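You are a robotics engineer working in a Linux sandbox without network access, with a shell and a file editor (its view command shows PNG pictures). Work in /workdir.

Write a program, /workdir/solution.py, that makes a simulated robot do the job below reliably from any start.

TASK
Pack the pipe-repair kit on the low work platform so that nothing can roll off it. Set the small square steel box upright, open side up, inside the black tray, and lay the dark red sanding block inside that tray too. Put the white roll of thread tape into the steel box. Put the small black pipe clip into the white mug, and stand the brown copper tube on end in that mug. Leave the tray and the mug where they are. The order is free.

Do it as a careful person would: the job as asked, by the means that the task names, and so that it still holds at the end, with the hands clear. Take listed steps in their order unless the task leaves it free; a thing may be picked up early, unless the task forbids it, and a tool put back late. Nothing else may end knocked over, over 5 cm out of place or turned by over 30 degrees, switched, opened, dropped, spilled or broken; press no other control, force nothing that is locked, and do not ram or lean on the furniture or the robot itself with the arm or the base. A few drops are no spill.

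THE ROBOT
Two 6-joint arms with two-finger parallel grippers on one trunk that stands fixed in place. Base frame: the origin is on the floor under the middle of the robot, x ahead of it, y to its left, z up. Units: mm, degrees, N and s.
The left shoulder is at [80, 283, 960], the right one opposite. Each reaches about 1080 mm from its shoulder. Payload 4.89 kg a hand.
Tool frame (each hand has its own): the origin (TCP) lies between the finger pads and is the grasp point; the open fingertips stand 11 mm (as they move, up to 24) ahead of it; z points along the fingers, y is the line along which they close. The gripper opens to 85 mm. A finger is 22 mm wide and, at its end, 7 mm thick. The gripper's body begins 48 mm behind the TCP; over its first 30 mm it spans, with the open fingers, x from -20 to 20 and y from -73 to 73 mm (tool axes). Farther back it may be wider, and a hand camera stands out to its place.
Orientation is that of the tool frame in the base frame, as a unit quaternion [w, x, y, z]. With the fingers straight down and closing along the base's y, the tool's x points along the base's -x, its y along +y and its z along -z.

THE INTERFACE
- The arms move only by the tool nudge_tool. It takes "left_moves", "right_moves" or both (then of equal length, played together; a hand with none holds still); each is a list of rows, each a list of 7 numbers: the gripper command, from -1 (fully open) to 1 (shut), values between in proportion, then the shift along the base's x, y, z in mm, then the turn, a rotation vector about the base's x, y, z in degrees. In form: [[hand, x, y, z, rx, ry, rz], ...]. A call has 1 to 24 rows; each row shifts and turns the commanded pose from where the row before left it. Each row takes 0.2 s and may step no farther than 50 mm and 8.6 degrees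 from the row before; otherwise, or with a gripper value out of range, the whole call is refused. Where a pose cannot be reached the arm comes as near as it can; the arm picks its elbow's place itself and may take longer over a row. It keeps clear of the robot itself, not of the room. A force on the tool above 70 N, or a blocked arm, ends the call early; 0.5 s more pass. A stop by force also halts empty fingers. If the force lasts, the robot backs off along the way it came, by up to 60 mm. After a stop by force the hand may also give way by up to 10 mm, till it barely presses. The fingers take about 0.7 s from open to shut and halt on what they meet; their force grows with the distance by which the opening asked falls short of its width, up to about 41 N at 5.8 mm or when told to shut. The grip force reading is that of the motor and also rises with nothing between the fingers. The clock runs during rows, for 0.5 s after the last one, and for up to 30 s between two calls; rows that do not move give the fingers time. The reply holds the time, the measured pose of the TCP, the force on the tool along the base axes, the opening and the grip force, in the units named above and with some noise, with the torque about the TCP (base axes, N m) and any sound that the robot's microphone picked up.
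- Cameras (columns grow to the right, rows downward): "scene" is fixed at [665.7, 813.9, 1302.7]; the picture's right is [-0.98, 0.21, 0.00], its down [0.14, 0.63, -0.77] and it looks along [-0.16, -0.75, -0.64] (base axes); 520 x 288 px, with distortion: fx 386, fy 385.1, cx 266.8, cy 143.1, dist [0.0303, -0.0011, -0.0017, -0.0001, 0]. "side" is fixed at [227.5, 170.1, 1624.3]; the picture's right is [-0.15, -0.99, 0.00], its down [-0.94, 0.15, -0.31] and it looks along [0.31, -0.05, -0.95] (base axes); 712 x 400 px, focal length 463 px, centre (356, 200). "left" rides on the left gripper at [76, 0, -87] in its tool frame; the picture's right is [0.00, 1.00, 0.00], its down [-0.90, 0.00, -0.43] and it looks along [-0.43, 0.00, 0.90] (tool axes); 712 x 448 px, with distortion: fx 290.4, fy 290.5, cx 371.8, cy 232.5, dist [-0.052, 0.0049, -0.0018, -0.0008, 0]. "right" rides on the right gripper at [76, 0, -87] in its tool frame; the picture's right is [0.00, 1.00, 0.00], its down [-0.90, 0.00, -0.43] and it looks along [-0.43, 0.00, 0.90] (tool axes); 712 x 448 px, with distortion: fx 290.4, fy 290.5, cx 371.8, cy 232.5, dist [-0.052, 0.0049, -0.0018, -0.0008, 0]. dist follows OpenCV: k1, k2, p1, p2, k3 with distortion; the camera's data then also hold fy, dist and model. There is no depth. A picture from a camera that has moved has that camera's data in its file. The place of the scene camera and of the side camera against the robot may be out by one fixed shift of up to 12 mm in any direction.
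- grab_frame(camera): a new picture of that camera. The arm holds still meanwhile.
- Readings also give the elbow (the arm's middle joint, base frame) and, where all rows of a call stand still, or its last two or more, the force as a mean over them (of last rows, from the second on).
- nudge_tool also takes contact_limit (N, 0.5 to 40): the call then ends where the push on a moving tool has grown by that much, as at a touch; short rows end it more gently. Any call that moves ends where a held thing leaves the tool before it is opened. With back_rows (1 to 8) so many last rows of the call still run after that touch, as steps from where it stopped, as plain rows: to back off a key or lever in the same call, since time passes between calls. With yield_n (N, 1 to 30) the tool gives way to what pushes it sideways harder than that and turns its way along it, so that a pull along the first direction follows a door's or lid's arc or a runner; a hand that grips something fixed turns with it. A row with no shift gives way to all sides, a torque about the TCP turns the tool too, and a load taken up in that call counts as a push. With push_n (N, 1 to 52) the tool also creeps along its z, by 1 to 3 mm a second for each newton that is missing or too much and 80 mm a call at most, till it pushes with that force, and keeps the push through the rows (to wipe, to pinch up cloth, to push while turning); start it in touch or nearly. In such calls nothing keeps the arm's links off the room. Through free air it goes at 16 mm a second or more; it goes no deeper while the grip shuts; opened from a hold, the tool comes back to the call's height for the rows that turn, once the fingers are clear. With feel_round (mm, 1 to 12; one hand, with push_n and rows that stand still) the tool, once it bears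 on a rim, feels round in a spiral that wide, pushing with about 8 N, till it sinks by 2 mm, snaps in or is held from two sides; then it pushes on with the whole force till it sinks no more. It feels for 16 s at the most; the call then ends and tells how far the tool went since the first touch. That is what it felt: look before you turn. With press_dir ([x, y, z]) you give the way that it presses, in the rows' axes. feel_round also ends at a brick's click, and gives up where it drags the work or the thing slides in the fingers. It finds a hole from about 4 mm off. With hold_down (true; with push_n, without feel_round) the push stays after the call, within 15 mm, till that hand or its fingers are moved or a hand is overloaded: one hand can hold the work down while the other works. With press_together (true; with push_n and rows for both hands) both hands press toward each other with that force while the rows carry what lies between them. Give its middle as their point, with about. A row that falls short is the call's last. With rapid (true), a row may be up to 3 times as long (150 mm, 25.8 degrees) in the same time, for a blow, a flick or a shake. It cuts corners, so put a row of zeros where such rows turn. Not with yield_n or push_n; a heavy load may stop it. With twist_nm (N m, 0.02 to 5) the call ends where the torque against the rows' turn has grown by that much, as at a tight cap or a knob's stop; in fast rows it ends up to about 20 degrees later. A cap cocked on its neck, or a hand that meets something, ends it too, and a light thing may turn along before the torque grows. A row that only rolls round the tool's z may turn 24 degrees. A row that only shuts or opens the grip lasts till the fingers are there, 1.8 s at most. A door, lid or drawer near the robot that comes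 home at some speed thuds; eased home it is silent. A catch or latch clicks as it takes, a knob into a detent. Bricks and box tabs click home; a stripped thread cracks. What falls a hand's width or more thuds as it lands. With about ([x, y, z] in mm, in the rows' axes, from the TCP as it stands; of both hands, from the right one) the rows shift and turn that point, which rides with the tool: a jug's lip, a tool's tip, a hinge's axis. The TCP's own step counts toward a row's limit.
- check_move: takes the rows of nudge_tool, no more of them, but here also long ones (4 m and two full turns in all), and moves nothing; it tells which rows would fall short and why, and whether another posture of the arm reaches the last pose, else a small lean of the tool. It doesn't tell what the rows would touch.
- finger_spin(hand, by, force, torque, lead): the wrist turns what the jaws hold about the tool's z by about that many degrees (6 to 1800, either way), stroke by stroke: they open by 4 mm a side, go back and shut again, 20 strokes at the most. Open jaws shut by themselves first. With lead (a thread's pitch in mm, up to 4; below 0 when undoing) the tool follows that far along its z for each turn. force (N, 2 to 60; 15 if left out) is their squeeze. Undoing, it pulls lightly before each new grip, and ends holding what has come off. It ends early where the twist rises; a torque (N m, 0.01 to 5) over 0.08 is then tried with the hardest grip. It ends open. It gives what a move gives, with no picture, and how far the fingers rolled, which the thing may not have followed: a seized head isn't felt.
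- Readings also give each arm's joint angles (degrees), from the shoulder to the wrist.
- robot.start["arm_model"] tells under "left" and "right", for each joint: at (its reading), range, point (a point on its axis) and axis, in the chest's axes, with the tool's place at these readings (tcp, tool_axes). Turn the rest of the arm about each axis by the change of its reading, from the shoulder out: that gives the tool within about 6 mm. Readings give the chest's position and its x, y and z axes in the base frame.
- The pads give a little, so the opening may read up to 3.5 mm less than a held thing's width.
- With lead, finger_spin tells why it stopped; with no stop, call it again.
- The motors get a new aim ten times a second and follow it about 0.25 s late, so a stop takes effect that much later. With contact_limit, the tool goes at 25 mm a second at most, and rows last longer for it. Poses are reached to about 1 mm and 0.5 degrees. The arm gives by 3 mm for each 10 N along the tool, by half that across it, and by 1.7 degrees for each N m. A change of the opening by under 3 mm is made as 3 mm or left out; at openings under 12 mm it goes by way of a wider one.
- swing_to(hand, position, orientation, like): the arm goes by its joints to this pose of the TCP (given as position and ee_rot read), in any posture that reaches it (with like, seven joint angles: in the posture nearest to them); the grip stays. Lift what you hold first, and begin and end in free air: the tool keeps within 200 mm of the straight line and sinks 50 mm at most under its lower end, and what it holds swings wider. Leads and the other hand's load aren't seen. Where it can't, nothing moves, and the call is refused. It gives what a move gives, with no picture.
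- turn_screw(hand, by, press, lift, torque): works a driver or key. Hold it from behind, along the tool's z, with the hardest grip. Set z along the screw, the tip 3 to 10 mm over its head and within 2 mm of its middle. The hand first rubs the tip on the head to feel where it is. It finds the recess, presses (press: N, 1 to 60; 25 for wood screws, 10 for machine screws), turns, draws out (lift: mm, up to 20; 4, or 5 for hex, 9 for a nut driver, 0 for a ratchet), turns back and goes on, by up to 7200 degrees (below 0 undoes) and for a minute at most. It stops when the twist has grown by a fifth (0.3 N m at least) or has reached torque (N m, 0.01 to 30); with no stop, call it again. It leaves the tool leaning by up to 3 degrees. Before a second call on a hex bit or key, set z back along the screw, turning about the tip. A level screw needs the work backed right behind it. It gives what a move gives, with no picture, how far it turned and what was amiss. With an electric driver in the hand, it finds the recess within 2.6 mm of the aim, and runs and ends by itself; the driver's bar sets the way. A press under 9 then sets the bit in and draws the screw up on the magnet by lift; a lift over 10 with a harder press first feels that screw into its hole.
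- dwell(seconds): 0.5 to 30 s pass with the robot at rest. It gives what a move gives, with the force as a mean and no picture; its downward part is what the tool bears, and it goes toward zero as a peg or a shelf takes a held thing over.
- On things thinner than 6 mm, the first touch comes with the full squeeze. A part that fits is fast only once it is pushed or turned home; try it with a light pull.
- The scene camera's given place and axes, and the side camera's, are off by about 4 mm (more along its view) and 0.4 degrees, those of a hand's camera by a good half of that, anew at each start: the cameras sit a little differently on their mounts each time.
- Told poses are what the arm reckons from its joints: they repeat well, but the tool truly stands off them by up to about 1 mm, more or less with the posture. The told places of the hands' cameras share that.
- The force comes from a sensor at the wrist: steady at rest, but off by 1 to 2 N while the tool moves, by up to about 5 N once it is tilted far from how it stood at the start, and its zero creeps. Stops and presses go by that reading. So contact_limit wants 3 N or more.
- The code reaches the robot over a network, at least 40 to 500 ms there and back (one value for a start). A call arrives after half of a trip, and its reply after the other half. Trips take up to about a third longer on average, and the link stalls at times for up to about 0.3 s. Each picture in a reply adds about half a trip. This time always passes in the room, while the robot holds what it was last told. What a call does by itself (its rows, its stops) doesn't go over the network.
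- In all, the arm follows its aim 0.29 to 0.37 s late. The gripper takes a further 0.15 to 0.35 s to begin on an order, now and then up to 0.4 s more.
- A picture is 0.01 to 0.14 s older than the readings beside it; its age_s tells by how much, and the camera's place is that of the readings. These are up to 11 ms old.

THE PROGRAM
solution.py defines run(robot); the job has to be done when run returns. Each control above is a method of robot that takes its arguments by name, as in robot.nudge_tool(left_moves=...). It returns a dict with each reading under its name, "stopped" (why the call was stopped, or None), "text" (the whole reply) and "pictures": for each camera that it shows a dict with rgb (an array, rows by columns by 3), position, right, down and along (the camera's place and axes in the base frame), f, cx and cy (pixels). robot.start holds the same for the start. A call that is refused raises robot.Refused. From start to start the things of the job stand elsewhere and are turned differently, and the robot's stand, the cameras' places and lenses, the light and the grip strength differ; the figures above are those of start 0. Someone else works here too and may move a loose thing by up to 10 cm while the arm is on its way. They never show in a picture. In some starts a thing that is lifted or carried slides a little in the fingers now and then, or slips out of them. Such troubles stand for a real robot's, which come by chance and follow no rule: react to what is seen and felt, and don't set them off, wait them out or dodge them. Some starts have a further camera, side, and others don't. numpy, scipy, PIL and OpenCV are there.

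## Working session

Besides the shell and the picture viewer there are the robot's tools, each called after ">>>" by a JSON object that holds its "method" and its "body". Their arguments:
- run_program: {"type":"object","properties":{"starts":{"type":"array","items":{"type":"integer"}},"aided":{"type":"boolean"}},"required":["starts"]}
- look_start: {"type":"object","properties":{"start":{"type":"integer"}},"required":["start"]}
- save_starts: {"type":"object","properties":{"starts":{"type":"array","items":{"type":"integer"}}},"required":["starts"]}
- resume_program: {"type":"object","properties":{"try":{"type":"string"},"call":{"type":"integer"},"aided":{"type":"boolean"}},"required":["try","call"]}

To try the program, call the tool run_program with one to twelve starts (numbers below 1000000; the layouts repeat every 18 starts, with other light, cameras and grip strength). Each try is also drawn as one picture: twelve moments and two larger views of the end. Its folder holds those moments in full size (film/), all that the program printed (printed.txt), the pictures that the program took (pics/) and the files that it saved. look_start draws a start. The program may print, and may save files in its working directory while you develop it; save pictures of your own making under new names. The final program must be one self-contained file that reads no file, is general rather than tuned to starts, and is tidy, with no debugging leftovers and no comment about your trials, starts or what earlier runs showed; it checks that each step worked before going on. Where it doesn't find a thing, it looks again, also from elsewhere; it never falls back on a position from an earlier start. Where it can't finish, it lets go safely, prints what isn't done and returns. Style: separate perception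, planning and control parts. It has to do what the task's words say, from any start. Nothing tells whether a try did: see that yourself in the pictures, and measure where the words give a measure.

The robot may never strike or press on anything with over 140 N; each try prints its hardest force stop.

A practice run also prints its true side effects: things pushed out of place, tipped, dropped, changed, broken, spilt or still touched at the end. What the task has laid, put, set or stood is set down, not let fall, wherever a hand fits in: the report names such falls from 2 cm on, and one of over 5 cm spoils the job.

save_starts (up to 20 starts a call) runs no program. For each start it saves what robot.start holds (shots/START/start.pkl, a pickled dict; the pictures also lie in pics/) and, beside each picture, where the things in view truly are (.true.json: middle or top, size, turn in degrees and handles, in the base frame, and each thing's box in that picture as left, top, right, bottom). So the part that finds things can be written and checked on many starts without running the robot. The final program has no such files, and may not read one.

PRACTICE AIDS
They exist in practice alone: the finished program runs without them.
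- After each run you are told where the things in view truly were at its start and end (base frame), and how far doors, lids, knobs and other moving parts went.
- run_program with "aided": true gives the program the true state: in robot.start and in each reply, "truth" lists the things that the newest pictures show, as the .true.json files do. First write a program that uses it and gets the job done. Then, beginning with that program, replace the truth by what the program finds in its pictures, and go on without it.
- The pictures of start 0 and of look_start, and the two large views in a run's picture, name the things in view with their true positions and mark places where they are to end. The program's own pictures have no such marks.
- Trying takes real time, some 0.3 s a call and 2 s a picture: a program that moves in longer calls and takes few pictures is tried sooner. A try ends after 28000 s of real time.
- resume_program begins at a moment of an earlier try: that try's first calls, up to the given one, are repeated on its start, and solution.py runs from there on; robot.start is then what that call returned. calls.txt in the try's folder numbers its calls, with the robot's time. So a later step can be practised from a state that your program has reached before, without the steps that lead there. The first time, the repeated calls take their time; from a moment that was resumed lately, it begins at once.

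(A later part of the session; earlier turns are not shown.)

```bash
cd /workdir && cat src/b_perc.py
```

```text
# ======================================================================================
# Perception: pictures
# ======================================================================================

OPPONENTS = np.float32([[1 / 3, 1, 0], [1 / 3, -1, 1], [1 / 3, 0, -1]])    # light, red and yellow from RGB
CONTRAST = np.float32([1, 1.5, 1.5])


def blur(image, sigma):
    return cv2.GaussianBlur(image, (0, 0), sigma)


def ramp(values, low, high):
    return np.clip((values - low) / (high - low), 0, 1)


def slopes(image):
    return cv2.Sobel(image, cv2.CV_32F, 1, 0, scale=1 / 8), cv2.Sobel(image, cv2.CV_32F, 0, 1, scale=1 / 8)


def sample(image, pixels, how=cv2.INTER_LINEAR):
    """The image's values at a two-dimensional array of (column, row) places; zero outside it."""
    pixels = np.clip(pixels, -9, 9999).astype(np.float32)
    return cv2.remap(image, pixels, None, how)


def thin_edges(tones, faint):
    """Edges one pixel wide, each as the cosine and sine of twice its normal's angle."""
    gx, gy = (np.atleast_3d(g) for g in slopes(tones))
    cos, sin = (gx * gx - gy * gy).sum(-1), 2 * (gx * gy).sum(-1)
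    power = np.hypot(cos, sin) + 1e-9
    angle = np.arctan2(sin, cos) / 2
    normal = np.dstack([np.cos(angle), np.sin(angle)])
    places = np.dstack(np.meshgrid(np.arange(power.shape[1]), np.arange(power.shape[0])))
    step = normal / np.abs(normal).max(-1, keepdims=True)
    crest = (power >= sample(power, places + step)) & (power > sample(power, places - step))
    weight = crest * np.linalg.norm(step, axis=-1) / (power + faint ** 2)
    return np.dstack([cos * weight, sin * weight]).astype(np.float32)


def likeness(name, tones):
    """How much each pixel looks like a thing, from its tones against those of the platform."""
    light, red, yellow = np.moveaxis(tones, -1, 0)
    warm = red + yellow
    if name == "block":
        return ramp(red - yellow, 0.15, 0.5)
    if name == "tube":
        return ramp(warm, 0.1, 0.5) * ramp(-light, 0.2, 0.9) * ramp(yellow - red, -0.5, -0.3)
    if name == "tape":
        return ramp(-yellow, 0.04, 0.17) * ramp(light, -0.7, 0.0)
    if name == "box":
        return ramp(-warm, 0.0, 0.18) * ramp(light, -1.5, -0.9) * ramp(-light, -0.3, 0.1)
    if name == "mug":
        return ramp(-warm, -0.15, 0.1) * ramp(light, -1.2, 0.0)
    if name == "clip":
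        return ramp(-light, 0.35, 1.1) * ramp(-warm, -0.32, -0.05)
    return ramp(-light, 0.3, 1.0) * ramp(-warm, -0.4, -0.1)


class View:
    """One picture of a hand's camera, with the parts masked that the hand itself hides."""

    def __init__(self, picture, tool, gap, mount, load=None):
        self.tool, self.gap = tool, gap
        self.axes = np.array([picture["right"], picture["down"], picture["along"]], float)
        self.eye = np.array(picture["position"], float) + tool[:3, :3] @ mount
        self.focal = np.array([picture["f"], picture.get("fy", picture["f"])])
        self.centre = np.array([picture["cx"], picture["cy"]])
        self.distortion = np.array(picture.get("dist", np.zeros(5)), float)
        rgb = blur(picture["rgb"].astype(np.float32), 0.8) + 8
        self.light = rgb.mean(-1)
        self.tones = np.log(rgb) @ OPPONENTS
        self.edges = thin_edges(rgb @ OPPONENTS * CONTRAST, 0.035 * blur(self.light, 2.0))
        self.white = None
        self.beside_fingers = self._free_of(finger_parts(gap))
        self.beside_load = self.beside_fingers * self._free_of([load_corners(load)] if load else [])
        self.load = load
        self._fields = {}

    def _free_of(self, parts):
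        free = np.ones(self.tones.shape[:2], np.uint8)
        for corners in parts:
            pixels = self.project(apply(self.tool, corners))
            pixels = pixels[pixels[:, 0] > -999]
            if len(pixels) > 2:
                cv2.fillConvexPoly(free, cv2.convexHull(pixels.astype(np.int32)), 0)
        return cv2.erode(free, np.ones((9, 9), np.uint8), borderValue=0).astype(np.float32)

    def free(self, name=None):
        """Where the named thing can be seen."""
        return self.beside_fingers if self.load and self.load.name == name else self.beside_load

    def project(self, points):
        """The pixels of points; those far outside the field of view come out at -9999."""
        local = (points - self.eye) @ self.axes.T
        depth = np.maximum(local[..., 2], 1e-3)
        x, y = local[..., 0] / depth, local[..., 1] / depth
        r2 = np.minimum(x * x + y * y, 9.0)
        k1, k2, p1, p2, k3 = self.distortion
        gain = 1 + r2 * (k1 + r2 * (k2 + r2 * k3))
        bent = np.stack([x * gain + 2 * p1 * x * y + p2 * (r2 + 2 * x * x),
                         y * gain + 2 * p2 * x * y + p1 * (r2 + 2 * y * y)], -1)
        return np.where((r2 < 6.0)[..., None], bent * self.focal + self.centre, -9999.0)

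    def balance(self, platform, fallback):
        """Take the lit platform's tones as the measure for all others."""
        pixels = self.project(platform.grid(8.0, -15.0))
        seen = sample(self.tones, pixels)[sample(self.beside_load, pixels) > 0.99]
        self.white = fallback
        if len(seen) > 150 or fallback is None:
            seen = seen if len(seen) > 20 else self.tones[self.beside_load > 0]
            low, high = np.percentile(seen[:, 0], [60, 92])
            self.white = np.median(seen[(seen[:, 0] >= low) & (seen[:, 0] <= high)], axis=0)
        return self.white

    def likeness(self, name):
        if name not in self._fields:
            self._fields[name] = likeness(name, self.tones - self.white).astype(np.float32)
        return self._fields[name]

    def field(self, name, sigma):
        """Edges and slopes of a thing's likeness, blurred, and scaled to one on a clean outline."""
        if (name, sigma) not in self._fields:
            layers = np.dstack([self.edges, *slopes(self.likeness(name))]) * self.free(name)[..., None]
            self._fields[name, sigma] = blur(layers, sigma) * np.float32(2.5 * sigma)
        return self._fields[name, sigma]


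def finger_parts(gap):
    """Corners of convex parts, in the tool frame, that cover the gripper as its camera sees it."""
    tip, inner = tip_reach(gap), gap / 2
    parts = [np.array([(x, y, z) for x in (-20, 22) for y in (-45, 45) for z in (-50, -60)], float)]
    for side in (-1, 1):
        pad = [(x, y, z) for x in (-11, 11) for y in (inner, inner + 8) for z in (tip, tip - 38)]
        link = [(x, y, z) for x in (-14, 15) for y, z in
                ((inner + 3, tip - 38), (inner + 14, tip - 17), (inner + 33, tip - 48), (inner + 2, tip - 55))]
        crank = [(x, y, z) for x in (-14, 20) for y, z in
                 ((inner + 2, tip - 48), (inner + 33, tip - 48), (72, -66), (10, -66))]
        parts += [np.array(part, float) * [1, side, 1] for part in (pad, link, crank)]
    return parts


def load_corners(load):
    """Corners of a box round the thing in the hand, with room for it to have slid."""
    half = SIZE[load.name] / 2 + 4
    along = np.linspace(-1, 1, 9)
    return apply(load.in_tool, np.array(list(itertools.product(along, (-1, 1), (-1, 1)))) * half)


def calibrate_mount(views):
    """The error of a camera's told place, in the tool frame, from where it shows the open fingertips."""
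    inner = views[0].gap / 2
    run = np.linspace(0, 1, 12)[:, None]
    segments = [((-11, inner, -24), (-11, inner, 4), (0, -1, 0)),
                ((-6, inner, 11), (6, inner, 11), (0, -1, 0)),
                ((9.9, inner + 1.5, 9.9), (9.9, inner + 6, 9.9), (1, 0, 0)),
                ((11, inner + 7.5, -2), (11, inner + 7.5, 5), (0, 1, 0))]
    points = np.concatenate([(a + run * np.subtract(b, a)) * [1, side, 1] for a, b, _ in segments for side in (-1, 1)])
    tangents = np.concatenate([np.tile(unit(np.subtract(b, a)) * [1, side, 1], (len(run), 1))
                               for a, b, _ in segments for side in (-1, 1)])
    outward = np.concatenate([np.tile(np.multiply(out, [1, side, 1]), (len(run), 1))
                              for _, _, out in segments for side in (-1, 1)])
    view = views[0]
    normals = image_normals(view, view.tool, points, tangents, outward)
    bright = np.mean([np.exp(v.tones[..., 0]) for v in views], axis=0).astype(np.float32)

    def score(offsets, sigma):
        field = np.dstack(slopes(blur(np.log(bright), sigma) + blur(bright, sigma) / bright.mean()))
        pixels = view.project(apply(view.tool, points - offsets[:, None, :]))
        return (sample(field, pixels) * normals).sum(-1).mean(-1)

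    return search(score, np.full(3, 3.0), (4.0, 1.0))[0]


def search(score, spread, stages, rounds=5, count=240):
    """Maximise score(offsets, stage) round zero by the cross-entropy method, from coarse stages to fine."""
    random = np.random.default_rng(0)
    best, covariance = np.zeros(len(spread)), np.diag(spread ** 2)
    for stage in stages:
        for _ in range(rounds):
            offsets = random.multivariate_normal(best, covariance, count, method="eigh")
            offsets[0] = best
            scores = score(offsets, stage)
            order = np.argsort(-scores)
            best, top = offsets[order[0]], scores[order[0]]
            deviations = offsets[order[:count // 8]] - best
            covariance = 0.8 * deviations.T @ deviations / len(deviations) + 0.05 * covariance
        covariance = covariance + np.diag(spread ** 2) / 50
    return best, float(top)


# ======================================================================================
# Perception: outlines of the things, and fitting them to pictures
# ======================================================================================

Outline = namedtuple("Outline", "points tangents outward edge_weight border_weight")

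ROUNDING = {"tray": 1.0, "mug": 0.5, "box": 0.5, "block": 1.3, "tape": 0.0, "clip": 0.0, "tube": 0.3}
CLIP_SHAPE = [(-13, -12.5), (13, -12.5), (12, 12), (10, 12), (10, -7.5), (-10, -7.5), (-10, 12), (-12, 12)]


def footprint(name):
    """The corners, anticlockwise, of the loops that bound a thing seen from above; holes run clockwise."""
    half = SIZE[name] / 2 - ROUNDING[name]
    if name == "clip":
        return [np.c_[CLIP_SHAPE, np.zeros(len(CLIP_SHAPE))]]
    if name == "tape":
        return [ring(half[0], 40), ring(TAPE_HOLE / 2, 20)[::-1]]
    if name == "mug":
        return [ring(half[0], 60)]
    return [rectangle(*half[:2])]


def loop_points(corners, spacing):
    """Points, tangents and outward normals along a closed loop."""
    points, tangents = [], []
    for a, b in zip(corners, np.roll(corners, -1, axis=0)):
        count = max(int(round(np.linalg.norm(b - a) / spacing)), 1)
        points += [a + (b - a) * (i + 0.5) / count for i in range(count)]
        tangents += [unit(b - a)] * count
    return np.array(points), np.array(tangents), np.cross(tangents, UP)


def outline(name, pose, eye):
    """The edges of a thing, in its own frame, that are seen from the eye, and which of them border it."""
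    eye = apply(inverse(pose), eye[None])[0]
    half = SIZE[name] / 2 - ROUNDING[name]
    if name == "tube":
        points, tangents, walls = (np.roll(v, 1, axis=1) for v in loop_points(ring(half[1], 24), 99.0))
        axis, reach = np.array([1.0, 0.0, 0.0]), half[0]
    elif name == "clip" and is_on_edge(pose):       # from above it is then a plain block
        points, tangents, walls = (v @ ON_EDGE[:3, :3] for v in loop_points(rectangle(half[1], half[2]), 2.0))
        axis, reach = ON_EDGE[2, :3], half[1]
    else:
        spacing = max(2.0, half[0] / 12)
        points, tangents, walls = map(np.concatenate, zip(*(loop_points(c, spacing) for c in footprint(name))))
        axis, reach = UP, half[2]
    parts = []
    for end in (1, -1):
        at = points + end * reach * axis
        cap_seen = end * (eye @ axis) > reach
        wall_seen = ((eye - at) * walls).sum(-1) > 0
        keep = wall_seen | cap_seen
        if name == "mug":
            keep &= end > 0
        if name == "tape" and not cap_seen:
            keep &= (points * walls).sum(-1) > 0
        border = wall_seen != cap_seen
        outward = walls + end * axis
        parts.append((at[keep], tangents[keep], outward[keep], np.full(keep.sum(), 1.0 if cap_seen else 0.7), border[keep] * 1.0))
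    if name == "tube":
        lateral = eye * [0, 1, 1]
        towards = min(half[1] / np.linalg.norm(lateral), 0.99)
        for side in (1, -1):
            normal = towards * unit(lateral) + side * np.sqrt(1 - towards ** 2) * np.cross(axis, unit(lateral))
            at = np.linspace(-0.97, 0.97, 30)[:, None] * reach * axis + half[1] * normal
            weight = np.full(30, 0.5)    # the sides tell nothing of where the tube ends
            parts.append((at, np.tile(axis, (30, 1)), np.tile(normal, (30, 1)), weight, weight))
    return Outline(*map(np.concatenate, zip(*parts)))


def image_normals(view, pose, points, tangents, outward):
    """The outward normals of edges as they lie in a picture."""
    here = view.project(apply(pose, points))
    along = unit(view.project(apply(pose, points + 0.5 * tangents)) - here)
    normals = along[:, ::-1] * [1, -1]
    away = view.project(apply(pose, points + 0.5 * outward)) - here
    return normals * np.where((normals * away).sum(-1) < 0, -1, 1)[:, None]


Match = namedtuple("Match", "pose score fill seen")
INSET = {"block": 4.0, "tube": 4.0, "tape": 3.0, "box": 6.0, "mug": 2.0, "tray": 5.0, "clip": 1.0}
COLOUR_WEIGHT = {"block": 1.5, "tube": 1.0, "tape": 0.7, "box": 0.5, "mug": 0.0, "tray": 0.7, "clip": 2.0}


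class Matcher:
    """Scores poses of a thing, all near one pose, by how well its outline lies on a picture's edges."""

    def __init__(self, name, pose, view, softness, hidden_by=None, colour=True):
        shape = outline(name, pose, view.eye)
        places = apply(pose, shape.points)
        seen = sample(view.free(name), view.project(places)[None])[0] > 0.99
        for other, other_pose in (hidden_by or {}).items():
            seen &= ~hidden(places, view.eye, other, other_pose)
        nx, ny = image_normals(view, pose, shape.points, shape.tangents, shape.outward)[seen].T
        edge, border = shape.edge_weight[seen], shape.border_weight[seen] * COLOUR_WEIGHT[name] * colour
        self.weights = np.stack([edge * (nx * nx - ny * ny), edge * 2 * nx * ny, -border * nx, -border * ny], -1)
        self.total = edge.sum() + border.sum()
        self.view, self.points, self.seen = view, shape.points[seen], seen.mean()
        self.name, self.inner = name, (shape.points - INSET[name] * shape.outward)[seen]
        scale = view.focal[0] / np.linalg.norm(pose[:3, 3] - view.eye)
        self.field = view.field(name, float(np.clip(np.round(softness * scale * 2) / 2, 1.0, 12.0)))

    def __call__(self, poses):
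        if not len(self.points):
            return np.zeros(len(poses))
        return (sample(self.field, self.view.project(apply(poses, self.points))) * self.weights).sum((1, 2))

    def fill(self, pose):
        """How much the picture looks like the thing just inside its outline, summed over the points."""
< truncated 8 characters >if not len(self.points):
            return 0.0
        return sample(self.view.likeness(self.name), self.view.project(apply(pose, self.inner))[None]).sum()


def hidden(points, eye, name, pose):
    """Which points lie behind a thing, seen from the eye."""
    ray = points[:, None] + np.linspace(3, 170, 24)[:, None] * unit(eye - points)[:, None]
    return (surface_distance(name, pose, ray) < 0.5).any(1)


def fit(name, pose, views, spread, axes=np.eye(4), hidden_by=None):
    """Refine a pose. Spread gives the doubt in shift and turn along the given axes; zero holds one fixed."""
    spread = np.array(spread, float)
    pivot = shift(*pose[:3, 3] - axes[:3, 3]) @ axes
    local = inverse(pivot) @ pose
    matchers = {}

    def score(offsets, softness):
        poses = pivot @ motions(offsets) @ local
        if softness not in matchers:
            matchers[softness] = [Matcher(name, poses[0], view, softness, hidden_by) for view in views]
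        quality = sum(m(poses) for m in matchers[softness]) / max(sum(m.total for m in matchers[softness]), 1.0)
        return quality - 0.01 * ((offsets / np.maximum(spread, 1e-3)) ** 2).sum(-1)

    stages = [s for s in (6.0, 3.0) if s < spread[:3].max() * 0.8] + [1.5, 0.7]
    offset, best = search(score, spread, stages, rounds=4, count=160)
    pose, last = (pivot @ motions(offset[None]) @ local)[0], matchers[stages[-1]]
    fill = sum(m.fill(pose) for m in last) / max(sum(len(m.points) for m in last), 1)
    return Match(pose, best, float(fill), max(m.seen for m in last))


# ======================================================================================
# Perception: the platform, and searching it for things
# ======================================================================================

class Patch:
    """A level rectangle in the room."""

    def __init__(self, pose, length, width):
        self.pose, self.half = pose, np.array([length, width]) / 2

    @property
    def z(self):
        return float(self.pose[2, 3])

    def grid(self, cell, margin=0.0, above=0.0):
        x, y = np.meshgrid(*(np.arange(-h - margin, h + margin, cell) for h in self.half))
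        return apply(self.pose, np.dstack([x, y, np.full_like(x, above)]))

    def inset(self, points):
        """How far inside its edge points lie."""
        return -box_distance(apply(inverse(self.pose), np.atleast_2d(points))[:, :2], self.half)


def agreement(view_sets, points, cell):
    """How alike the textures are where one camera's pictures show these points: high where a surface is there."""
    total, pairs = 0.0, 0.0
    for views in view_sets:
        textures = []
        for view in views:
            pixels = view.project(points)
            light = sample(blur(view.tones[..., 0], cell / 3.5), pixels)
            free = cv2.erode(sample(view.free(), pixels), np.ones((5, 5), np.uint8))
            texture = (light - blur(light, 2.0)) * free
            textures.append((texture / np.sqrt(blur(texture ** 2, 3.0) + 0.03 ** 2), free))
        for (a, a_free), (b, b_free) in itertools.combinations(textures, 2):
            total, pairs = total + blur(a * b, 3.0), pairs + a_free * b_free
    return ramp(total / np.maximum(pairs, 1.0), 0.25, 0.6), np.minimum(pairs, 1.0)


def find_platform(view_sets):
    """The work platform: the level rectangle in front of the robot on which the pictures agree."""
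    room = Patch(level((680, 0, 0), 0), 1000, 1400)

    def area(z, cell):
        return agreement(view_sets, room.grid(cell, above=z), cell)[0].sum()

    z = max(np.arange(380, 760, 6.0), key=lambda z: area(z, 6.0))
    z = max(np.arange(z - 6, z + 6.1, 1.0), key=lambda z: area(z, 4.0))
    cell = 5.0
    points = room.grid(cell, above=z)
    flat, covered = agreement(view_sets, points, cell)
    votes = ((flat - 0.25) * covered).astype(np.float32)
    window = Patch(np.eye(4), 160 * cell, 160 * cell).grid(cell, cell / 2)

    def best_place(yaw):
        inside = Patch(turn(z=yaw), *PLATFORM).inset(window.reshape(-1, 3)).reshape(window.shape[:2]) > 0
        scores = cv2.filter2D(votes, -1, (inside / inside.sum()).astype(np.float32), borderType=cv2.BORDER_CONSTANT)
        return scores.max(), yaw, points[np.unravel_index(scores.argmax(), scores.shape)]

    score, yaw, centre = max((best_place(yaw) for yaw in range(0, 180, 2)), key=lambda found: found[0])
    return Patch(level(centre, yaw), *PLATFORM) if score > 0.05 else None


def templates(name, yaw, cell):
    """Kernels for a thing seen from above: its colour against its surroundings, and its top edges."""
    half = SIZE[name] / 2
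    radius = int((np.hypot(*half[:2]) + 14) / cell)
    loops = footprint(name)
    inside = np.zeros((2 * radius + 1,) * 2, np.uint8)
    corners = [apply(turn(z=yaw), loop) for loop in loops]
    cv2.fillPoly(inside, [np.round((c[:, :2] / cell + radius) * 16).astype(np.int32) for c in corners], 1, shift=4)
    if name == "clip":
        inside = cv2.dilate(inside, np.ones((3, 3), np.uint8))
    away = ndimage.distance_transform_edt(1 - inside) * cell
    around = (away > 3) & (away < 12)
    colour = inside / inside.sum() - around / around.sum()
    edges = np.zeros(inside.shape + (2,))
    points, _, normals = map(np.concatenate, zip(*(loop_points(c, cell / 2) for c in corners)))
    columns, rows = np.round(points[:, :2] / cell + radius).astype(int).T
    nx, ny = normals[:, 0], normals[:, 1]
    np.add.at(edges, (rows, columns), np.stack([nx * nx - ny * ny, 2 * nx * ny], -1) / len(points))
    return np.dstack([colour * COLOUR_WEIGHT[name], edges]).astype(np.float32)


YAW_STEPS = {"tray": range(0, 180, 5), "block": range(0, 180, 10), "box": range(0, 90, 6),
             "tube": range(0, 180, 3), "clip": range(0, 360, 20), "tape": [0], "mug": [0]}


def candidates(name, views, area, count):
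    """The likeliest poses of a thing that lies on this level patch, best first."""
    cell = 1.5 if name in ("clip", "tape") else 2.0
    height = SIZE[name][2]
    points = area.grid(cell, SIZE[name][0] / 2 + 10, height / 2 if name in ("tube", "clip") else height)
    layers, cover = 0.0, 0.0
    for view in views:
        pixels = view.project(points)
        sight = unit(view.eye - points)[..., 2]
        weight = (cv2.erode(sample(view.free(), pixels), np.ones((3, 3), np.uint8)) * sight ** 4).astype(np.float32)
        edges = thin_edges(sample(view.tones, pixels) * CONTRAST, 0.05)
        layers = layers + np.dstack([sample(view.likeness(name), pixels), blur(edges, 1.2) * 3]) * weight[..., None]
        cover = cover + weight
    layers = (layers / (cover[..., None] + 0.02)).astype(np.float32)
    maps = np.array([sum(cv2.filter2D(layers[..., i], -1, kernel[..., i], borderType=cv2.BORDER_CONSTANT) for i in range(3))
                     for kernel in (templates(name, yaw, cell) for yaw in YAW_STEPS[name])])
    best = maps.max(0)
    best[area.inset(points.reshape(-1, 3)).reshape(best.shape) < 0] = -9
    found = []
    for _ in range(count):
        row, column = np.unravel_index(best.argmax(), best.shape)
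        yaw = YAW_STEPS[name][maps[:, row, column].argmax()] + heading(area.pose[:3, 0])
        found.append((level((*points[row, column, :2], area.z + height / 2), yaw), float(best[row, column])))
        cv2.circle(best, (int(column), int(row)), int(max(SIZE[name][1] / 2, 20) / cell), -9, -1)
    return found


# ======================================================================================
# Perception: what is known of the scene
# ======================================================================================

SEARCH_ORDER = ("mug", "tray", "block", "box", "tape", "tube", "clip")
SEEN_ON = {"block": ["tray"], "box": ["tray", "block"], "tape": ["tray", "block", "box"],
           "tube": ["tray", "block", "box"], "clip": ["block"]}
LEAST_LOOK = {"tray": 0.6, "mug": 0.5, "box": 0.6, "block": 1.2, "tape": 0.75, "clip": 0.9, "tube": 0.9}
LEAST_SCORE = {"tray": 0.33, "mug": 0.45, "box": 0.33, "block": 0.3, "tape": 0.35, "clip": 0.14, "tube": 0.27}
LEAST_SCORE_IN_MUG = 0.29
LEAST_FILL = {"tray": 0.4, "mug": 0.2, "box": 0.25, "block": 0.6, "tape": 0.4, "clip": 0.2, "tube": 0.15}
LEAST_SLIDE = {"tube": 7.0, "clip": 4.5}        # what one picture can tell from its own error
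YAW_DOUBT = {"tray": 1.5, "mug": 0.0, "box": 4.0, "block": 4.0, "tape": 0.0, "clip": 10.0, "tube": 1.5}


def clip_postures(point, ground, yaw_step):
    """The poses in which the clip may rest at a point: flat or on edge."""
    flat = [level((*point, ground + SIZE["clip"][2] / 2), yaw) for yaw in range(0, 360, yaw_step)]
    return flat + [level((*point, ground + SIZE["clip"][1] / 2), yaw) @ ON_EDGE for yaw in range(0, 180, yaw_step)]


def convincing(name, match):
    return match.seen > 0.2 and match.score > LEAST_SCORE[name] and match.fill > LEAST_FILL[name]


class Scene:
    """The platform and the poses of the things, as last seen."""

    def __init__(self):
        self.platform = None
        self.things = {}
        self.clip_in_mug = None    # once the clip was seen in there: its pose, counted from the mug's middle
        self.empty_spots = []      # (name, pose) where a thing seemed to be and was not
        self.failed_grasps = []    # tool poses that did not get hold of anything

    def others(self, name):
        return {other: pose for other, pose in self.things.items() if other != name}

    def around(self, name, reach):
        """The patch of platform round a thing."""
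        return Patch(level((*self.things[name][:2, 3], self.platform.z), 0), 2 * reach, 2 * reach)

    def support(self, name, point):
        """The height of what a thing would lie on at this point, or None where something else is seen there."""
        under = [other for other in SEARCH_ORDER[:SEARCH_ORDER.index(name)]
                 if other in self.things and covers(other, self.things[other], point)]
        if self.platform.inset(point)[0] < -25 or not set(under) <= set(SEEN_ON.get(name, [])):
            return None
        return max((floor_of(other, self.things[other]) for other in under), default=self.platform.z)

    def distrust(self, name):
        self.empty_spots.append((name, self.things[name]))

    def find(self, name, views, area):
        """Search an area for a thing and note its pose; tells whether it is there."""
        def credit(candidate):
            pose, look = candidate
            return look - 0.25 * sum(other == name and distance(pose, spot) < 20 for other, spot in self.empty_spots)

        for pose, look in sorted(candidates(name, views, area, 6), key=credit, reverse=True):
            height = self.support(name, pose[:3, 3])
            if height is not None and credit((pose, look)) > LEAST_LOOK[name]:
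                pose[2, 3] = height + SIZE[name][2] / 2
                match = fit(name, pose, views, (3, 3, 3, 0, 0, YAW_DOUBT[name]), hidden_by=self.others(name))
                note("look", name, look)
                if convincing(name, match):
                    self.things[name] = match.pose
                    if name == "mug" and self.clip_in_mug is not None:
                        self.things["clip"] = shift(*match.pose[:3, 3]) @ self.clip_in_mug
                    return True
        return False

    def track(self, name, views, z_doubt=0.0):
        """Tell whether a thing is still about where it was, and refine the pose of one that is seen from near by."""
        pose = self.things[name]
        doubt = (0 if name == "tube" else 3, 3, z_doubt, 0, 0, YAW_DOUBT[name] / 2)
        match = fit(name, pose, views, doubt, axes=pose, hidden_by=self.others(name))
        if not convincing(name, match) or distance(match.pose, pose) > 9:
            return False
        if name not in ("mug", "tray"):
            self.things[name] = match.pose
        return True

    def find_clip_in_mug(self, views):
        """Look for the clip's edges on the mug's dark floor."""
        mug = self.things["mug"]
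        steps = np.arange(-22.5, 22.6, 1.5)
        shifts = np.array([shift(x, y) for x in steps for y in steps])
        found = []
        for middle in clip_postures(mug[:2, 3], floor_of("mug", mug), 8):
            poses = shifts @ middle
            reach = np.linalg.norm(apply(poses, corners_of("clip"))[..., :2] - mug[:2, 3], axis=-1).max(1)
            poses = poses[reach < MUG_BORE[0] + 2.5]
            matchers = [Matcher("clip", middle, view, 0.7, colour=False) for view in views]
            scores = sum(m(poses) for m in matchers) / max(sum(m.total for m in matchers), 1.0)
            found.append((scores.max(), poses[scores.argmax()]))
        score, pose = max(found, key=lambda pair: pair[0])
        note("clip in mug", float(score), (pose - mug)[:2, 3], heading(pose[:3, 0]), "on edge" * int(is_on_edge(pose)))
        if score > LEAST_SCORE_IN_MUG:
            self.things["clip"], self.clip_in_mug = pose, shift(*-mug[:3, 3]) @ pose
        return score > LEAST_SCORE_IN_MUG

    def find_tube_in_mug(self, views):
        """Look for the tube in the mug: upright near its wall, or leaning on the rim."""
        mug = self.things["mug"]
        floor = np.r_[mug[:2, 3], floor_of("mug", mug)]
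        stances = ((0, 0, 0), (8, 12, 0), (15, 0, 0), (15, 0, 7), (0, 0, 15), (-15, 0, 23), (0, 22, 23))
        starts = [level(floor, yaw) @ shift(aside, 0, above) @ turn(y=lean) @ shift(z=SIZE["tube"][0] / 2) @ turn(y=90)
                  for aside, above, lean in stances for yaw in range(0, 360, 15)]

        def promise(pose):
            matchers = [Matcher("tube", pose, view, 3.0, self.others("tube")) for view in views]
            return sum(m(pose[None])[0] for m in matchers)

        matches = [fit("tube", pose, views, (4, 4, 4, 2, 2, 0), hidden_by=self.others("tube"))
                   for pose in sorted(starts, key=promise)[-3:]]
        best = max(matches, key=lambda match: match.score)
        if convincing("tube", best):
            self.things["tube"] = best.pose
        return convincing("tube", best)


def measure_load(view):
    """How the held thing sits now: between the pads it can only slide and turn in their plane."""
    name, in_tool = view.load
    before = view.tool @ in_tool

    def slide(match):
        return np.linalg.norm(apply(match.pose - before, corners_of(name)), axis=-1).max()

    spread = np.array([4, 0.3, 3, 0.3, 3 if name == "tube" else 6, 0.3])
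    matches = [fit(name, shift(z=-sunk) @ before, [view], spread * [doubt, 1, doubt, 1, doubt, 1], axes=view.tool)
               for sunk, doubt in ((0, 1), (9, 1), (0, 3))]
    best = max(matches, key=lambda match: match.score - 0.005 * slide(match))
    note("load", name, [round(m.score, 2) for m in matches], "slid", float(slide(best)))
    if best.seen > 0.2 and best.score > LEAST_SCORE[name] and slide(best) > LEAST_SLIDE.get(name, 0.0):
        return Load(name, inverse(view.tool) @ best.pose)
    return view.load
```

```bash
cd /workdir && cat src/c_arm.py src/e_ctl.py src/z_dev.py src/x_lib.py src/x_drop.py
```

```text
# ======================================================================================
# Planning: what the arms can reach and what is in their way
# ======================================================================================

ArmState = namedtuple("ArmState", "spare roll links")


class Arm:
    """Closed-form kinematics of one arm in its elbow-up posture."""

    ROLL_LIMIT = 168.0
    SIDE_TILT_LIMIT = 62.0     # keeps the wrist away from its singular posture
    TRUNK_FRONT = 240.0        # the wrist stays ahead of this, clear of the trunk
    OTHER_ARM = 250.0          # and this far from the other shoulder

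    def __init__(self, model, chest):
        point = np.array(model["point"]) + chest
        tcp, tool_z = np.array(model["tcp"]) + chest, np.array(model["tool_axes"][2])
        across = np.array(model["axis"][1])

        def length(a, b):
            return np.linalg.norm(np.cross(b - a, across))

        self.shoulder, self.other_shoulder = point[0], point[0] * [1, -1, 1]
        self.upper, self.fore = length(point[1], point[3]), length(point[3], point[4])
        self.tool = (tcp - point[5]) @ tool_z
        wrist = tcp - self.tool * tool_z
        self.side = (wrist - self.shoulder) @ across
        self.knuckle = length(point[4], wrist)

    def solve(self, poses):
        """For each pose: the spare reach (negative where a limit is passed), the wrist's roll
        and points on the lower links."""
        y, z = poses[:, :3, 1], poses[:, :3, 2]
        wrist = poses[:, :3, 3] - self.tool * z
        rel = wrist - self.shoulder
        radius = np.maximum(np.hypot(rel[:, 0], rel[:, 1]), abs(self.side) + 1)
        azimuth = np.arctan2(rel[:, 1], rel[:, 0]) - np.arcsin(self.side / radius)
        across = np.stack([-np.sin(azimuth), np.cos(azimuth), 0 * azimuth], -1)
        knuckle_axis = unit(np.cross(z, across))
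        knuckle = wrist - self.knuckle * knuckle_axis
        fore_end = knuckle - self.side * across
        span = fore_end - self.shoulder
        stretch = np.linalg.norm(span, axis=-1)
        zero = np.cross(knuckle_axis, z)
        roll = np.degrees(np.arctan2((np.cross(zero, y) * z).sum(-1), (zero * y).sum(-1)))
        side_tilt = np.degrees(np.arcsin(np.clip((z * across).sum(-1), -1, 1)))
        links = np.stack([wrist, knuckle, (knuckle + fore_end) / 2, fore_end,
                          fore_end - 100 * unit(span)], 1)
        spare = np.min([self.upper + self.fore - 8 - stretch, stretch - 260,
                        links[:, :4, 0].min(1) - self.TRUNK_FRONT,
                        np.linalg.norm(links - self.other_shoulder, axis=-1).min(1) - self.OTHER_ARM,
                        2 * (self.ROLL_LIMIT - np.abs(roll)),
                        2 * (self.SIDE_TILT_LIMIT - np.abs(side_tilt))], axis=0)
        return ArmState(spare, roll, links)

    def line(self, start, goal, fractions):
        """Poses on the straight way to a goal; the tool rolls the way round that its wrist allows."""
        z0, z1 = start[:3, 2], goal[:3, 2]
        swing = unit(np.cross(z0, z1)) * angle_between(z0, z1)
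        rest = inverse(turn(*swing) @ start) @ goal
        twist = heading(rest[:3, 0])
        rolls = self.solve(np.array([start, goal])).roll
        twist += 360 * round((rolls[1] - rolls[0] - twist) / 360)
        t = np.asarray(fractions, float)[:, None]
        poses = motions(t * np.r_[0, 0, 0, swing]) @ start @ motions(t * np.r_[0, 0, 0, 0, 0, twist])
        poses[:, :3, 3] = start[:3, 3] + t * (goal[:3, 3] - start[:3, 3])
        return poses

    def extent(self, start, goal):
        """The length of that way and the angle turned on it."""
        poses = self.line(start, goal, np.linspace(0, 1, 5))
        angle = sum(np.linalg.norm(rotation_between(a, b)) for a, b in zip(poses, poses[1:]))
        return distance(start, goal), angle

    def sweep(self, waypoints):
        """Closely spaced poses along a path."""
        parts = []
        for start, goal in zip(waypoints, waypoints[1:]):
            length, angle = self.extent(start, goal)
            parts.append(self.line(start, goal, np.linspace(0, 1, 2 + int(max(length / 15, angle / 6)))))
        return np.concatenate(parts)


def hand_spheres(gap):
    """The gripper with its camera as spheres (x, y, z, radius) in the tool frame."""
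    tip, inner = tip_reach(gap), gap / 2
    outer = inner + PAD_THICKNESS
    profile = [(inner, tip), ((inner + outer) / 2, tip), (outer, tip), (inner, tip - 10), (outer, tip - 10), (outer + 1, tip - 20),
               (inner + 18, tip - 32), (inner + 27, tip - 43), (inner + 32, tip - 52)]
    spheres = [(x, side * y, z, 0.0) for y, z in profile for side in (-1, 1)
               for x in np.linspace(-0.5, 0.5, 5) * PAD_WIDTH]
    spheres += [(0, y, -66, 22) for y in (-52, -26, 0, 26, 52)]
    spheres += [(0, side * (inner + 14), -42, 18) for side in (-1, 1)]
    spheres += [(0, 0, z, 45) for z in (-110, -150, -190)]
    spheres += [(52, 0, -105, 25), (80, -10, -100, 30), (80, 10, -100, 30)]
    return np.array(spheres, float)


def load_spheres(load):
    """The thing in the hand as spheres in the tool frame."""
    half = SIZE[load.name] / 2
    if load.name == "tube":
        radius = half[1]
        points = np.linspace(radius - half[0], half[0] - radius, 16)[:, None] * [1.0, 0.0, 0.0]
    else:
        radius = 0.0
        rim = ring(half[0], 16) if load.name == "tape" else frame_points(half[0], half[1], 6)
        points = np.concatenate([rim + z * UP for z in (-half[2], half[2])] + [[-half[2] * UP]])
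    return np.c_[apply(load.in_tool, points), np.full(len(points), radius)]


def frame_points(half_x, half_y, per_side):
    t = np.linspace(-1, 1, per_side)
    return np.array([p for s in t for e in (-1, 1) for p in ((s * half_x, e * half_y, 0), (e * half_x, s * half_y, 0))])


def clearance(arm, poses, gap, things, load=None):
    """For each tool pose, the least distance from hand, wrist and load to the given things."""
    spheres = hand_spheres(gap)
    if load:
        spheres = np.concatenate([spheres, load_spheres(load)])
    links = arm.solve(poses).links
    centres = np.concatenate([apply(poses, spheres[:, :3]), links], 1)
    radii = np.r_[spheres[:, 3], np.full(links.shape[1], 60.0)]
    least = np.full(len(poses), 999.0)
    for name, pose in things.items():
        least = np.minimum(least, (surface_distance(name, pose, centres) - radii).min(1))
    return least


def lowest_point(arm, poses, gap, load=None):
    """For each tool pose, the height of the lowest point of hand, wrist and load."""
    spheres = hand_spheres(gap)
    if load:
        spheres = np.concatenate([spheres, load_spheres(load)])
    hand = (apply(poses, spheres[:, :3])[..., 2] - spheres[:, 3]).min(1)
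    return np.minimum(hand, arm.solve(poses).links[..., 2].min(1) - 60.0)


def at_height(pose, z):
    return shift(z=max(z - pose[2, 3], 0.0)) @ pose


def plan_route(arm, start, goal, gap, things, ground, load=None):
    """The lowest path up, across and down that stays in reach and clear of the things."""
    margin = 12.0
    low = max(start[2, 3], goal[2, 3])
    for rise, pull in itertools.product(range(-1, 18), (0.0, 50.0, 120.0)):
        a, b = (start, goal) if rise < 0 else (at_height(start, low + 20 * rise), at_height(goal, low + 20 * rise))
        across = [a, b]
        if pull:
            middle = arm.line(a, b, [0.5])[0]
            across.insert(1, shift(*pull * unit((arm.shoulder - middle[:3, 3]) * [1, 1, 0])) @ middle)
        path = [start] + across + [goal]
        if arm.solve(arm.sweep(path)).spare.min() < min(arm.solve(start[None]).spare[0] - 2, -2):
            continue
        poses = arm.sweep(across)
        if (clearance(arm, poses, gap, things, load).min() > margin
                and lowest_point(arm, poses, gap, load).min() > ground + margin):
            return path[1:]
    return None


# ======================================================================================
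# Control
# ======================================================================================

class Touched(Trouble):
    """A guarded move met something."""


class Rig:
    """The robot with its newest readings."""

    def __init__(self, robot):
        self.robot = robot
        self.readings = robot.start
        chest = np.array(robot.start["chest position"])
        self.hands = [Hand(self, side, Arm(robot.start["arm_model"][side], chest)) for side in ("left", "right")]

    def call(self, tool, **arguments):
        try:
            reply = getattr(self.robot, tool)(**arguments)
        except self.robot.Refused as refusal:
            raise Trouble(f"{tool} was refused: {refusal}") from refusal
        if "left_position" in reply:
            self.readings = reply
        return reply


class Hand:
    """One arm with its gripper and camera."""

    MAX_ROWS, MAX_SHIFT, MAX_TURN = 24, 48.0, 8.2

    def __init__(self, rig, side, arm):
        self.rig, self.side, self.arm = rig, side, arm
        self.command = -1.0
        self.load = None
        self.mount = np.zeros(3)    # correction of the camera's told place, in the tool frame
        self.white = None           # the platform's tones as this camera last saw them

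    @property
    def pose(self):
        w, x, y, z = self.rig.readings[f"{self.side}_ee_rot"]
        pose = shift(*self.rig.readings[f"{self.side}_position"])
        pose[:3, :3] = Rotation.from_quat([x, y, z, w]).as_matrix()
        return pose

    @property
    def gap(self):
        return float(self.rig.readings[f"{self.side}_finger_gap"])

    def is_at(self, pose, within, angle):
        return distance(self.pose, pose) < within and np.linalg.norm(rotation_between(self.pose, pose)) < angle

    def look(self):
        picture = self.rig.call("grab_frame", camera=self.side)["pictures"][self.side]
        return View(picture, self.pose, self.gap, self.mount, self.load)

    def set_gap(self, gap):
        self.command = float(np.clip(1 - 2 * gap / FULL_GAP, -1, 1))
        self._nudge([[self.command] + [0.0] * 6] * 3)

    def reaches(self, waypoints):
        """Whether the robot itself finds that the hand can follow a path."""
        poses = [self.pose]
        for goal in waypoints:
            count = 1 + int(self.arm.extent(poses[-1], goal)[1] / 45)
            poses += list(self.arm.line(poses[-1], goal, np.arange(1, count + 1) / count))
        return "fall short" not in self.rig.call("check_move", **{f"{self.side}_moves": self._rows(poses)})["text"]

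    def move(self, waypoints, step=MAX_SHIFT, contact_limit=None):
        """Go along straight lines, gathering and losing speed gently; step is the most for one row."""
        poses = [self.pose]
        for goal in waypoints:
            length, angle = self.arm.extent(poses[-1], goal)
            count = int(np.ceil(max(length / step, angle / self.MAX_TURN, 1e-6)))
            speeds = np.r_[0.5, np.ones(count - 1), 0.5] if step > 12 and count > 1 else np.ones(count)
            if length > 0.15 or angle > 0.1:
                poses += list(self.arm.line(poses[-1], goal, np.cumsum(speeds) / speeds.sum()))
        rows = self._rows(poses)
        options = {"contact_limit": contact_limit} if contact_limit else {}
        for first in range(0, len(rows), self.MAX_ROWS):
            self._nudge(rows[first:first + self.MAX_ROWS], **options)
        if not self.is_at(poses[-1], 6.0, 3.0):
            raise Trouble(f"the {self.side} hand fell short of its aim")

    def feel_to(self, goal, creep=8.0, force=3.5):
        """Go straight to a goal, the last stretch slowly, and stop at a touch; tells how far short that was."""
        length = distance(self.pose, goal)
        try:
            if length > creep + 2:
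                self.move(self.arm.line(self.pose, goal, [1 - creep / length]), step=5.0, contact_limit=force + 1.5)
            self.move([goal], step=1.5, contact_limit=force)
        except Touched:
            return distance(self.pose, goal)
        return 0.0

    def _rows(self, poses):
        return [[self.command, *(b - a)[:3, 3].tolist(), *rotation_between(a, b).tolist()] for a, b in zip(poses, poses[1:])]

    def _nudge(self, rows, **options):
        stopped = self.rig.call("nudge_tool", **{f"{self.side}_moves": rows}, **options)["stopped"] or ""
        if self.load and ("left the tool" in stopped or self.gap < 10):
            name, self.load = self.load.name, None
            raise Trouble(f"the {name} slipped out of the fingers")
        if "as much as was asked" in stopped:
            raise Touched(f"the {self.side} hand met something")
        if stopped:
            raise Trouble(stopped)




# ---- development wrapper ----
import pickle, time, traceback
NAMES={'steel back box':'box','abrasive block':'block','thread tape roll':'tape','20 mm black clip':'clip','tarnished copper pipe':'tube','patterned mug':'mug','paperwork tray':'tray'}
SYM={'tray':180,'block':180,'box':90,'tube':180,'clip':360,'tape':1e-6,'mug':1e-6}
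LIMIT=150; TR={}; RAW={}; SHOTS=[]; CLOCK=[0]; PK=[]
np.set_printoptions(precision=1,suppress=True,linewidth=200)
import builtins
LOG=[]
def note(*a):
    a=[round(x,2) if isinstance(x,float) else x for x in a]
    LOG.append(f'  [{CLOCK[0]:.0f}s #{len(SHOTS)-1}] '+' '.join(map(str,a)))
    if a[0]=='plan': builtins.print(f'\n#{len(SHOTS)-1}',a[1],a[2][:4],a[3][0][0],a[3][1],end=': ')
    elif a[0]=='short' and a[2]!=0: builtins.print('h',round(a[2]),end='; ')
    elif a[0]=='load' and a[4]>6: builtins.print('slid',a[2],round(a[4]),end='; ')
    elif a[0]=='sank to': builtins.print('sank to',round(a[1]),end='; ')
    elif a[0]=='clip in mug': builtins.print('cim',a[1],a[2],a[4],end='; ')
def print(*a,end=None): LOG.append(' '.join(map(str,a))); builtins.print(f'#{len(SHOTS)-1}',*a,end=' ')
def _upd(rep):
    if 'clock' in rep: CLOCK[0]=rep['clock']
    for t in rep.get('truth') or []:
        RAW[t['name']+('' if 'centre' in t else '_top')]=t
        if 'centre' in t and t['name'] in NAMES:
            n=NAMES[t['name']]; c=np.array(t['centre'],float)
            if n=='mug': c[:2]-=17.7*np.array([np.cos(np.radians(t['yaw'])),np.sin(np.radians(t['yaw']))])
            TR[n]=(level(c,t['yaw']),t['tilt'])
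_call=Rig.call
def call2(self,tool,**a):
    rep=_call(self,tool,**a); _upd(rep)
    if rep.get('stopped'): note('STOP',rep['stopped'][:160],[rep.get(s+'_ft_force') for s in('left','right')])
    return rep
Rig.call=call2
_init=View.__init__
def init2(self,picture,tool,gap,mount,load=None):
    _init(self,picture,tool,gap,mount,load); self.id=len(SHOTS)
    if len(SHOTS)>LIMIT: raise SystemError('picture limit')
    pic={k:v for k,v in picture.items() if k!='rgb'}; pic['png']=cv2.imencode('.png',picture['rgb'])[1]
    sc=PK[0].scene; f=__import__('sys')._getframe(2); tag=[]
    while f and f.f_code.co_name!='work': tag.append(f.f_code.co_name); f=f.f_back
    SHOTS.append(dict(pic=pic,tool=tool,gap=gap,load=load and tuple(load),mount=mount,side=__import__('sys')._getframe(1).f_locals['self'].side,tag='<'.join(tag),
        truth={k:v[0] for k,v in TR.items()},tilt={k:v[1] for k,v in TR.items()},raw=dict(RAW),things={k:v.copy() for k,v in sc.things.items()},platform=sc.platform and sc.platform.pose))
View.__init__=init2
_fit=fit
def fit(name,pose,views,spread,axes=np.eye(4),hidden_by=None):
    m=_fit(name,pose,views,spread,axes,hidden_by); s=''
    if name in TR:
        t,tilt=TR[name]; s=f'err {m.pose[:3,3]-t[:3,3]} yaw {wrap(heading(m.pose[:3,0])-heading(t[:3,0]),SYM[name]):.0f} truetilt {tilt}'
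    tl=angle_between(m.pose[:3,2],UP) if name!='tube' else np.degrees(np.arcsin(abs(m.pose[2,0])))
    note('fit',__import__('sys')._getframe(1).f_code.co_name,name,f'{len(views)}v s{m.score:.2f} f{m.fill:.2f} seen{m.seen:.2f} at {m.pose[:3,3]} moved {(m.pose-pose)[:3,3]} tilt {tl:.0f}',s)
    return m
_pinit=Packer.__init__
def pinit(self,robot): _pinit(self,robot); PK.append(self)
Packer.__init__=pinit
_run=run
def run(robot):
    _upd(robot.start)
    try: _run(robot)
    except Exception: print(traceback.format_exc())
    pickle.dump(SHOTS,open('shots.pkl','wb')); open('log.txt','w').write('\n'.join(LOG)+'\n')

# ---- experiment ----
def truth_scene(pk):
    sc=pk.scene; sc.things={n:TR[n][0].copy() for n in TR}
    for n in sc.things: sc.things[n][2,3]=569+SIZE[n][2]/2
    sc.things['mug']=level((*RAW['site mug_top']['top'][:2],569+52.5),0)
    sc.things['tray']=level((*RAW['tray_top']['top'][:2],569+17.5),RAW['tray_top']['yaw'])
    sc.platform=Patch(level((650,40,569),-60),*PLATFORM)
def blind_pick(pk,plan):
    hand,name=plan.hand,plan.name
    tool=pk.scene.things[name]@plan.grasp.in_thing; above=shift(z=LIFT)@tool
    pk.travel(hand,above); hand.set_gap(plan.grasp.opening); hand.move([tool],step=10.); hand.set_gap(0.)
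    hand.load=load_of(name,plan.grasp)
    try: hand.move([above],step=10.)
    except Trouble:
        hand.load=None; hand.set_gap(85); see(pk,hand); print('SLIP',name,end=' ')
        pk.scene.things[name]=level((*TR[name][0][:2,3],569+SIZE[name][2]/2),heading(TR[name][0][:3,0])); blind_pick(pk,plan_transfers([hand],name,'mug',pk.scene)[0])
def see(pk,hand): pk.hands[0].rig.call('grab_frame',camera=hand.side)

P=builtins.print
def note(*a):
    if a[0]=='sank to': P('sank',round(a[1]),state(),end='; ')
    if a[0]=='dragged': P('drag',a[1][:2],a[2][:2],state(),end=' ')
def state():
    h=[h for h in PK[0].hands if h.load][0]; h.rig.call('grab_frame',camera=h.side); m=np.array(RAW['site mug_top']['top'])
    return f"c{(TR['clip'][0][:2,3]-m[:2])} t{(TR['tube'][0][:2,3]-m[:2])} {TR['tube'][1]}"
def line_up(self,hand,dest):
    pl=self.aim(hand,dest); self.travel(hand,pl.hover)
    if hand.white is not None: self.look_at_load(hand); pl=self.aim(hand,dest); hand.move([pl.hover],step=10.)
    hand.white=np.array([5.2,.15,.2],np.float32); return pl
Packer.line_up=line_up
def run(robot):
    _upd(robot.start); pk=Packer(robot); truth_scene(pk); sc=pk.scene
    plan=plan_transfers(pk.hands,'clip','mug',sc)[0]; hand=plan.hand; blind_pick(pk,plan)
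    pl=pk.aim(hand,'mug'); pk.travel(hand,pl.hover); hand.feel_to(shift(*(-pl.tool[:3,2]*(9,16)[int(robot.start['right_position'][0]*10)%2]))@pl.tool); see(pk,hand)
    m=np.array(RAW['site mug_top']['top']); c=TR['clip']; d=c[0][:3,3]-m; a=heading(d); R=turn(z=-a)[:3,:3]
    P('gap',hand.gap,'held',R@d,'legs',round(wrap(heading(c[0][:3,1])-a)),'tilt',c[1],end=' ')
    pk.let_go(hand,pl.away); see(pk,hand); c=TR['clip']; P('-> landed',R@(c[0][:3,3]-m),'legs',round(wrap(heading(c[0][:3,1])-a)),'tilt',c[1])
    sc.things['clip']=c[0]
    if c[1]>60: return
    plan=plan_transfers(pk.hands,'tube','mug',sc)[0]; hand=plan.hand; blind_pick(pk,plan)
    e=np.random.default_rng(int(robot.start['right_position'][1]*10)%1000).normal(0,1.5,3); sc.things['mug']=shift(*e)@sc.things['mug']; sc.things['clip']=shift(*e)@sc.things['clip']
    pk.put(hand,'mug'); robot.dwell(seconds=2); see(pk,hand); m2=np.array(RAW['site mug_top']['top'])
    P('err',e,'-> ',TR['tube'][0][:3,3]-m2,'clip',TR['clip'][0][:3,3]-m2,'mug',m2-m)
```

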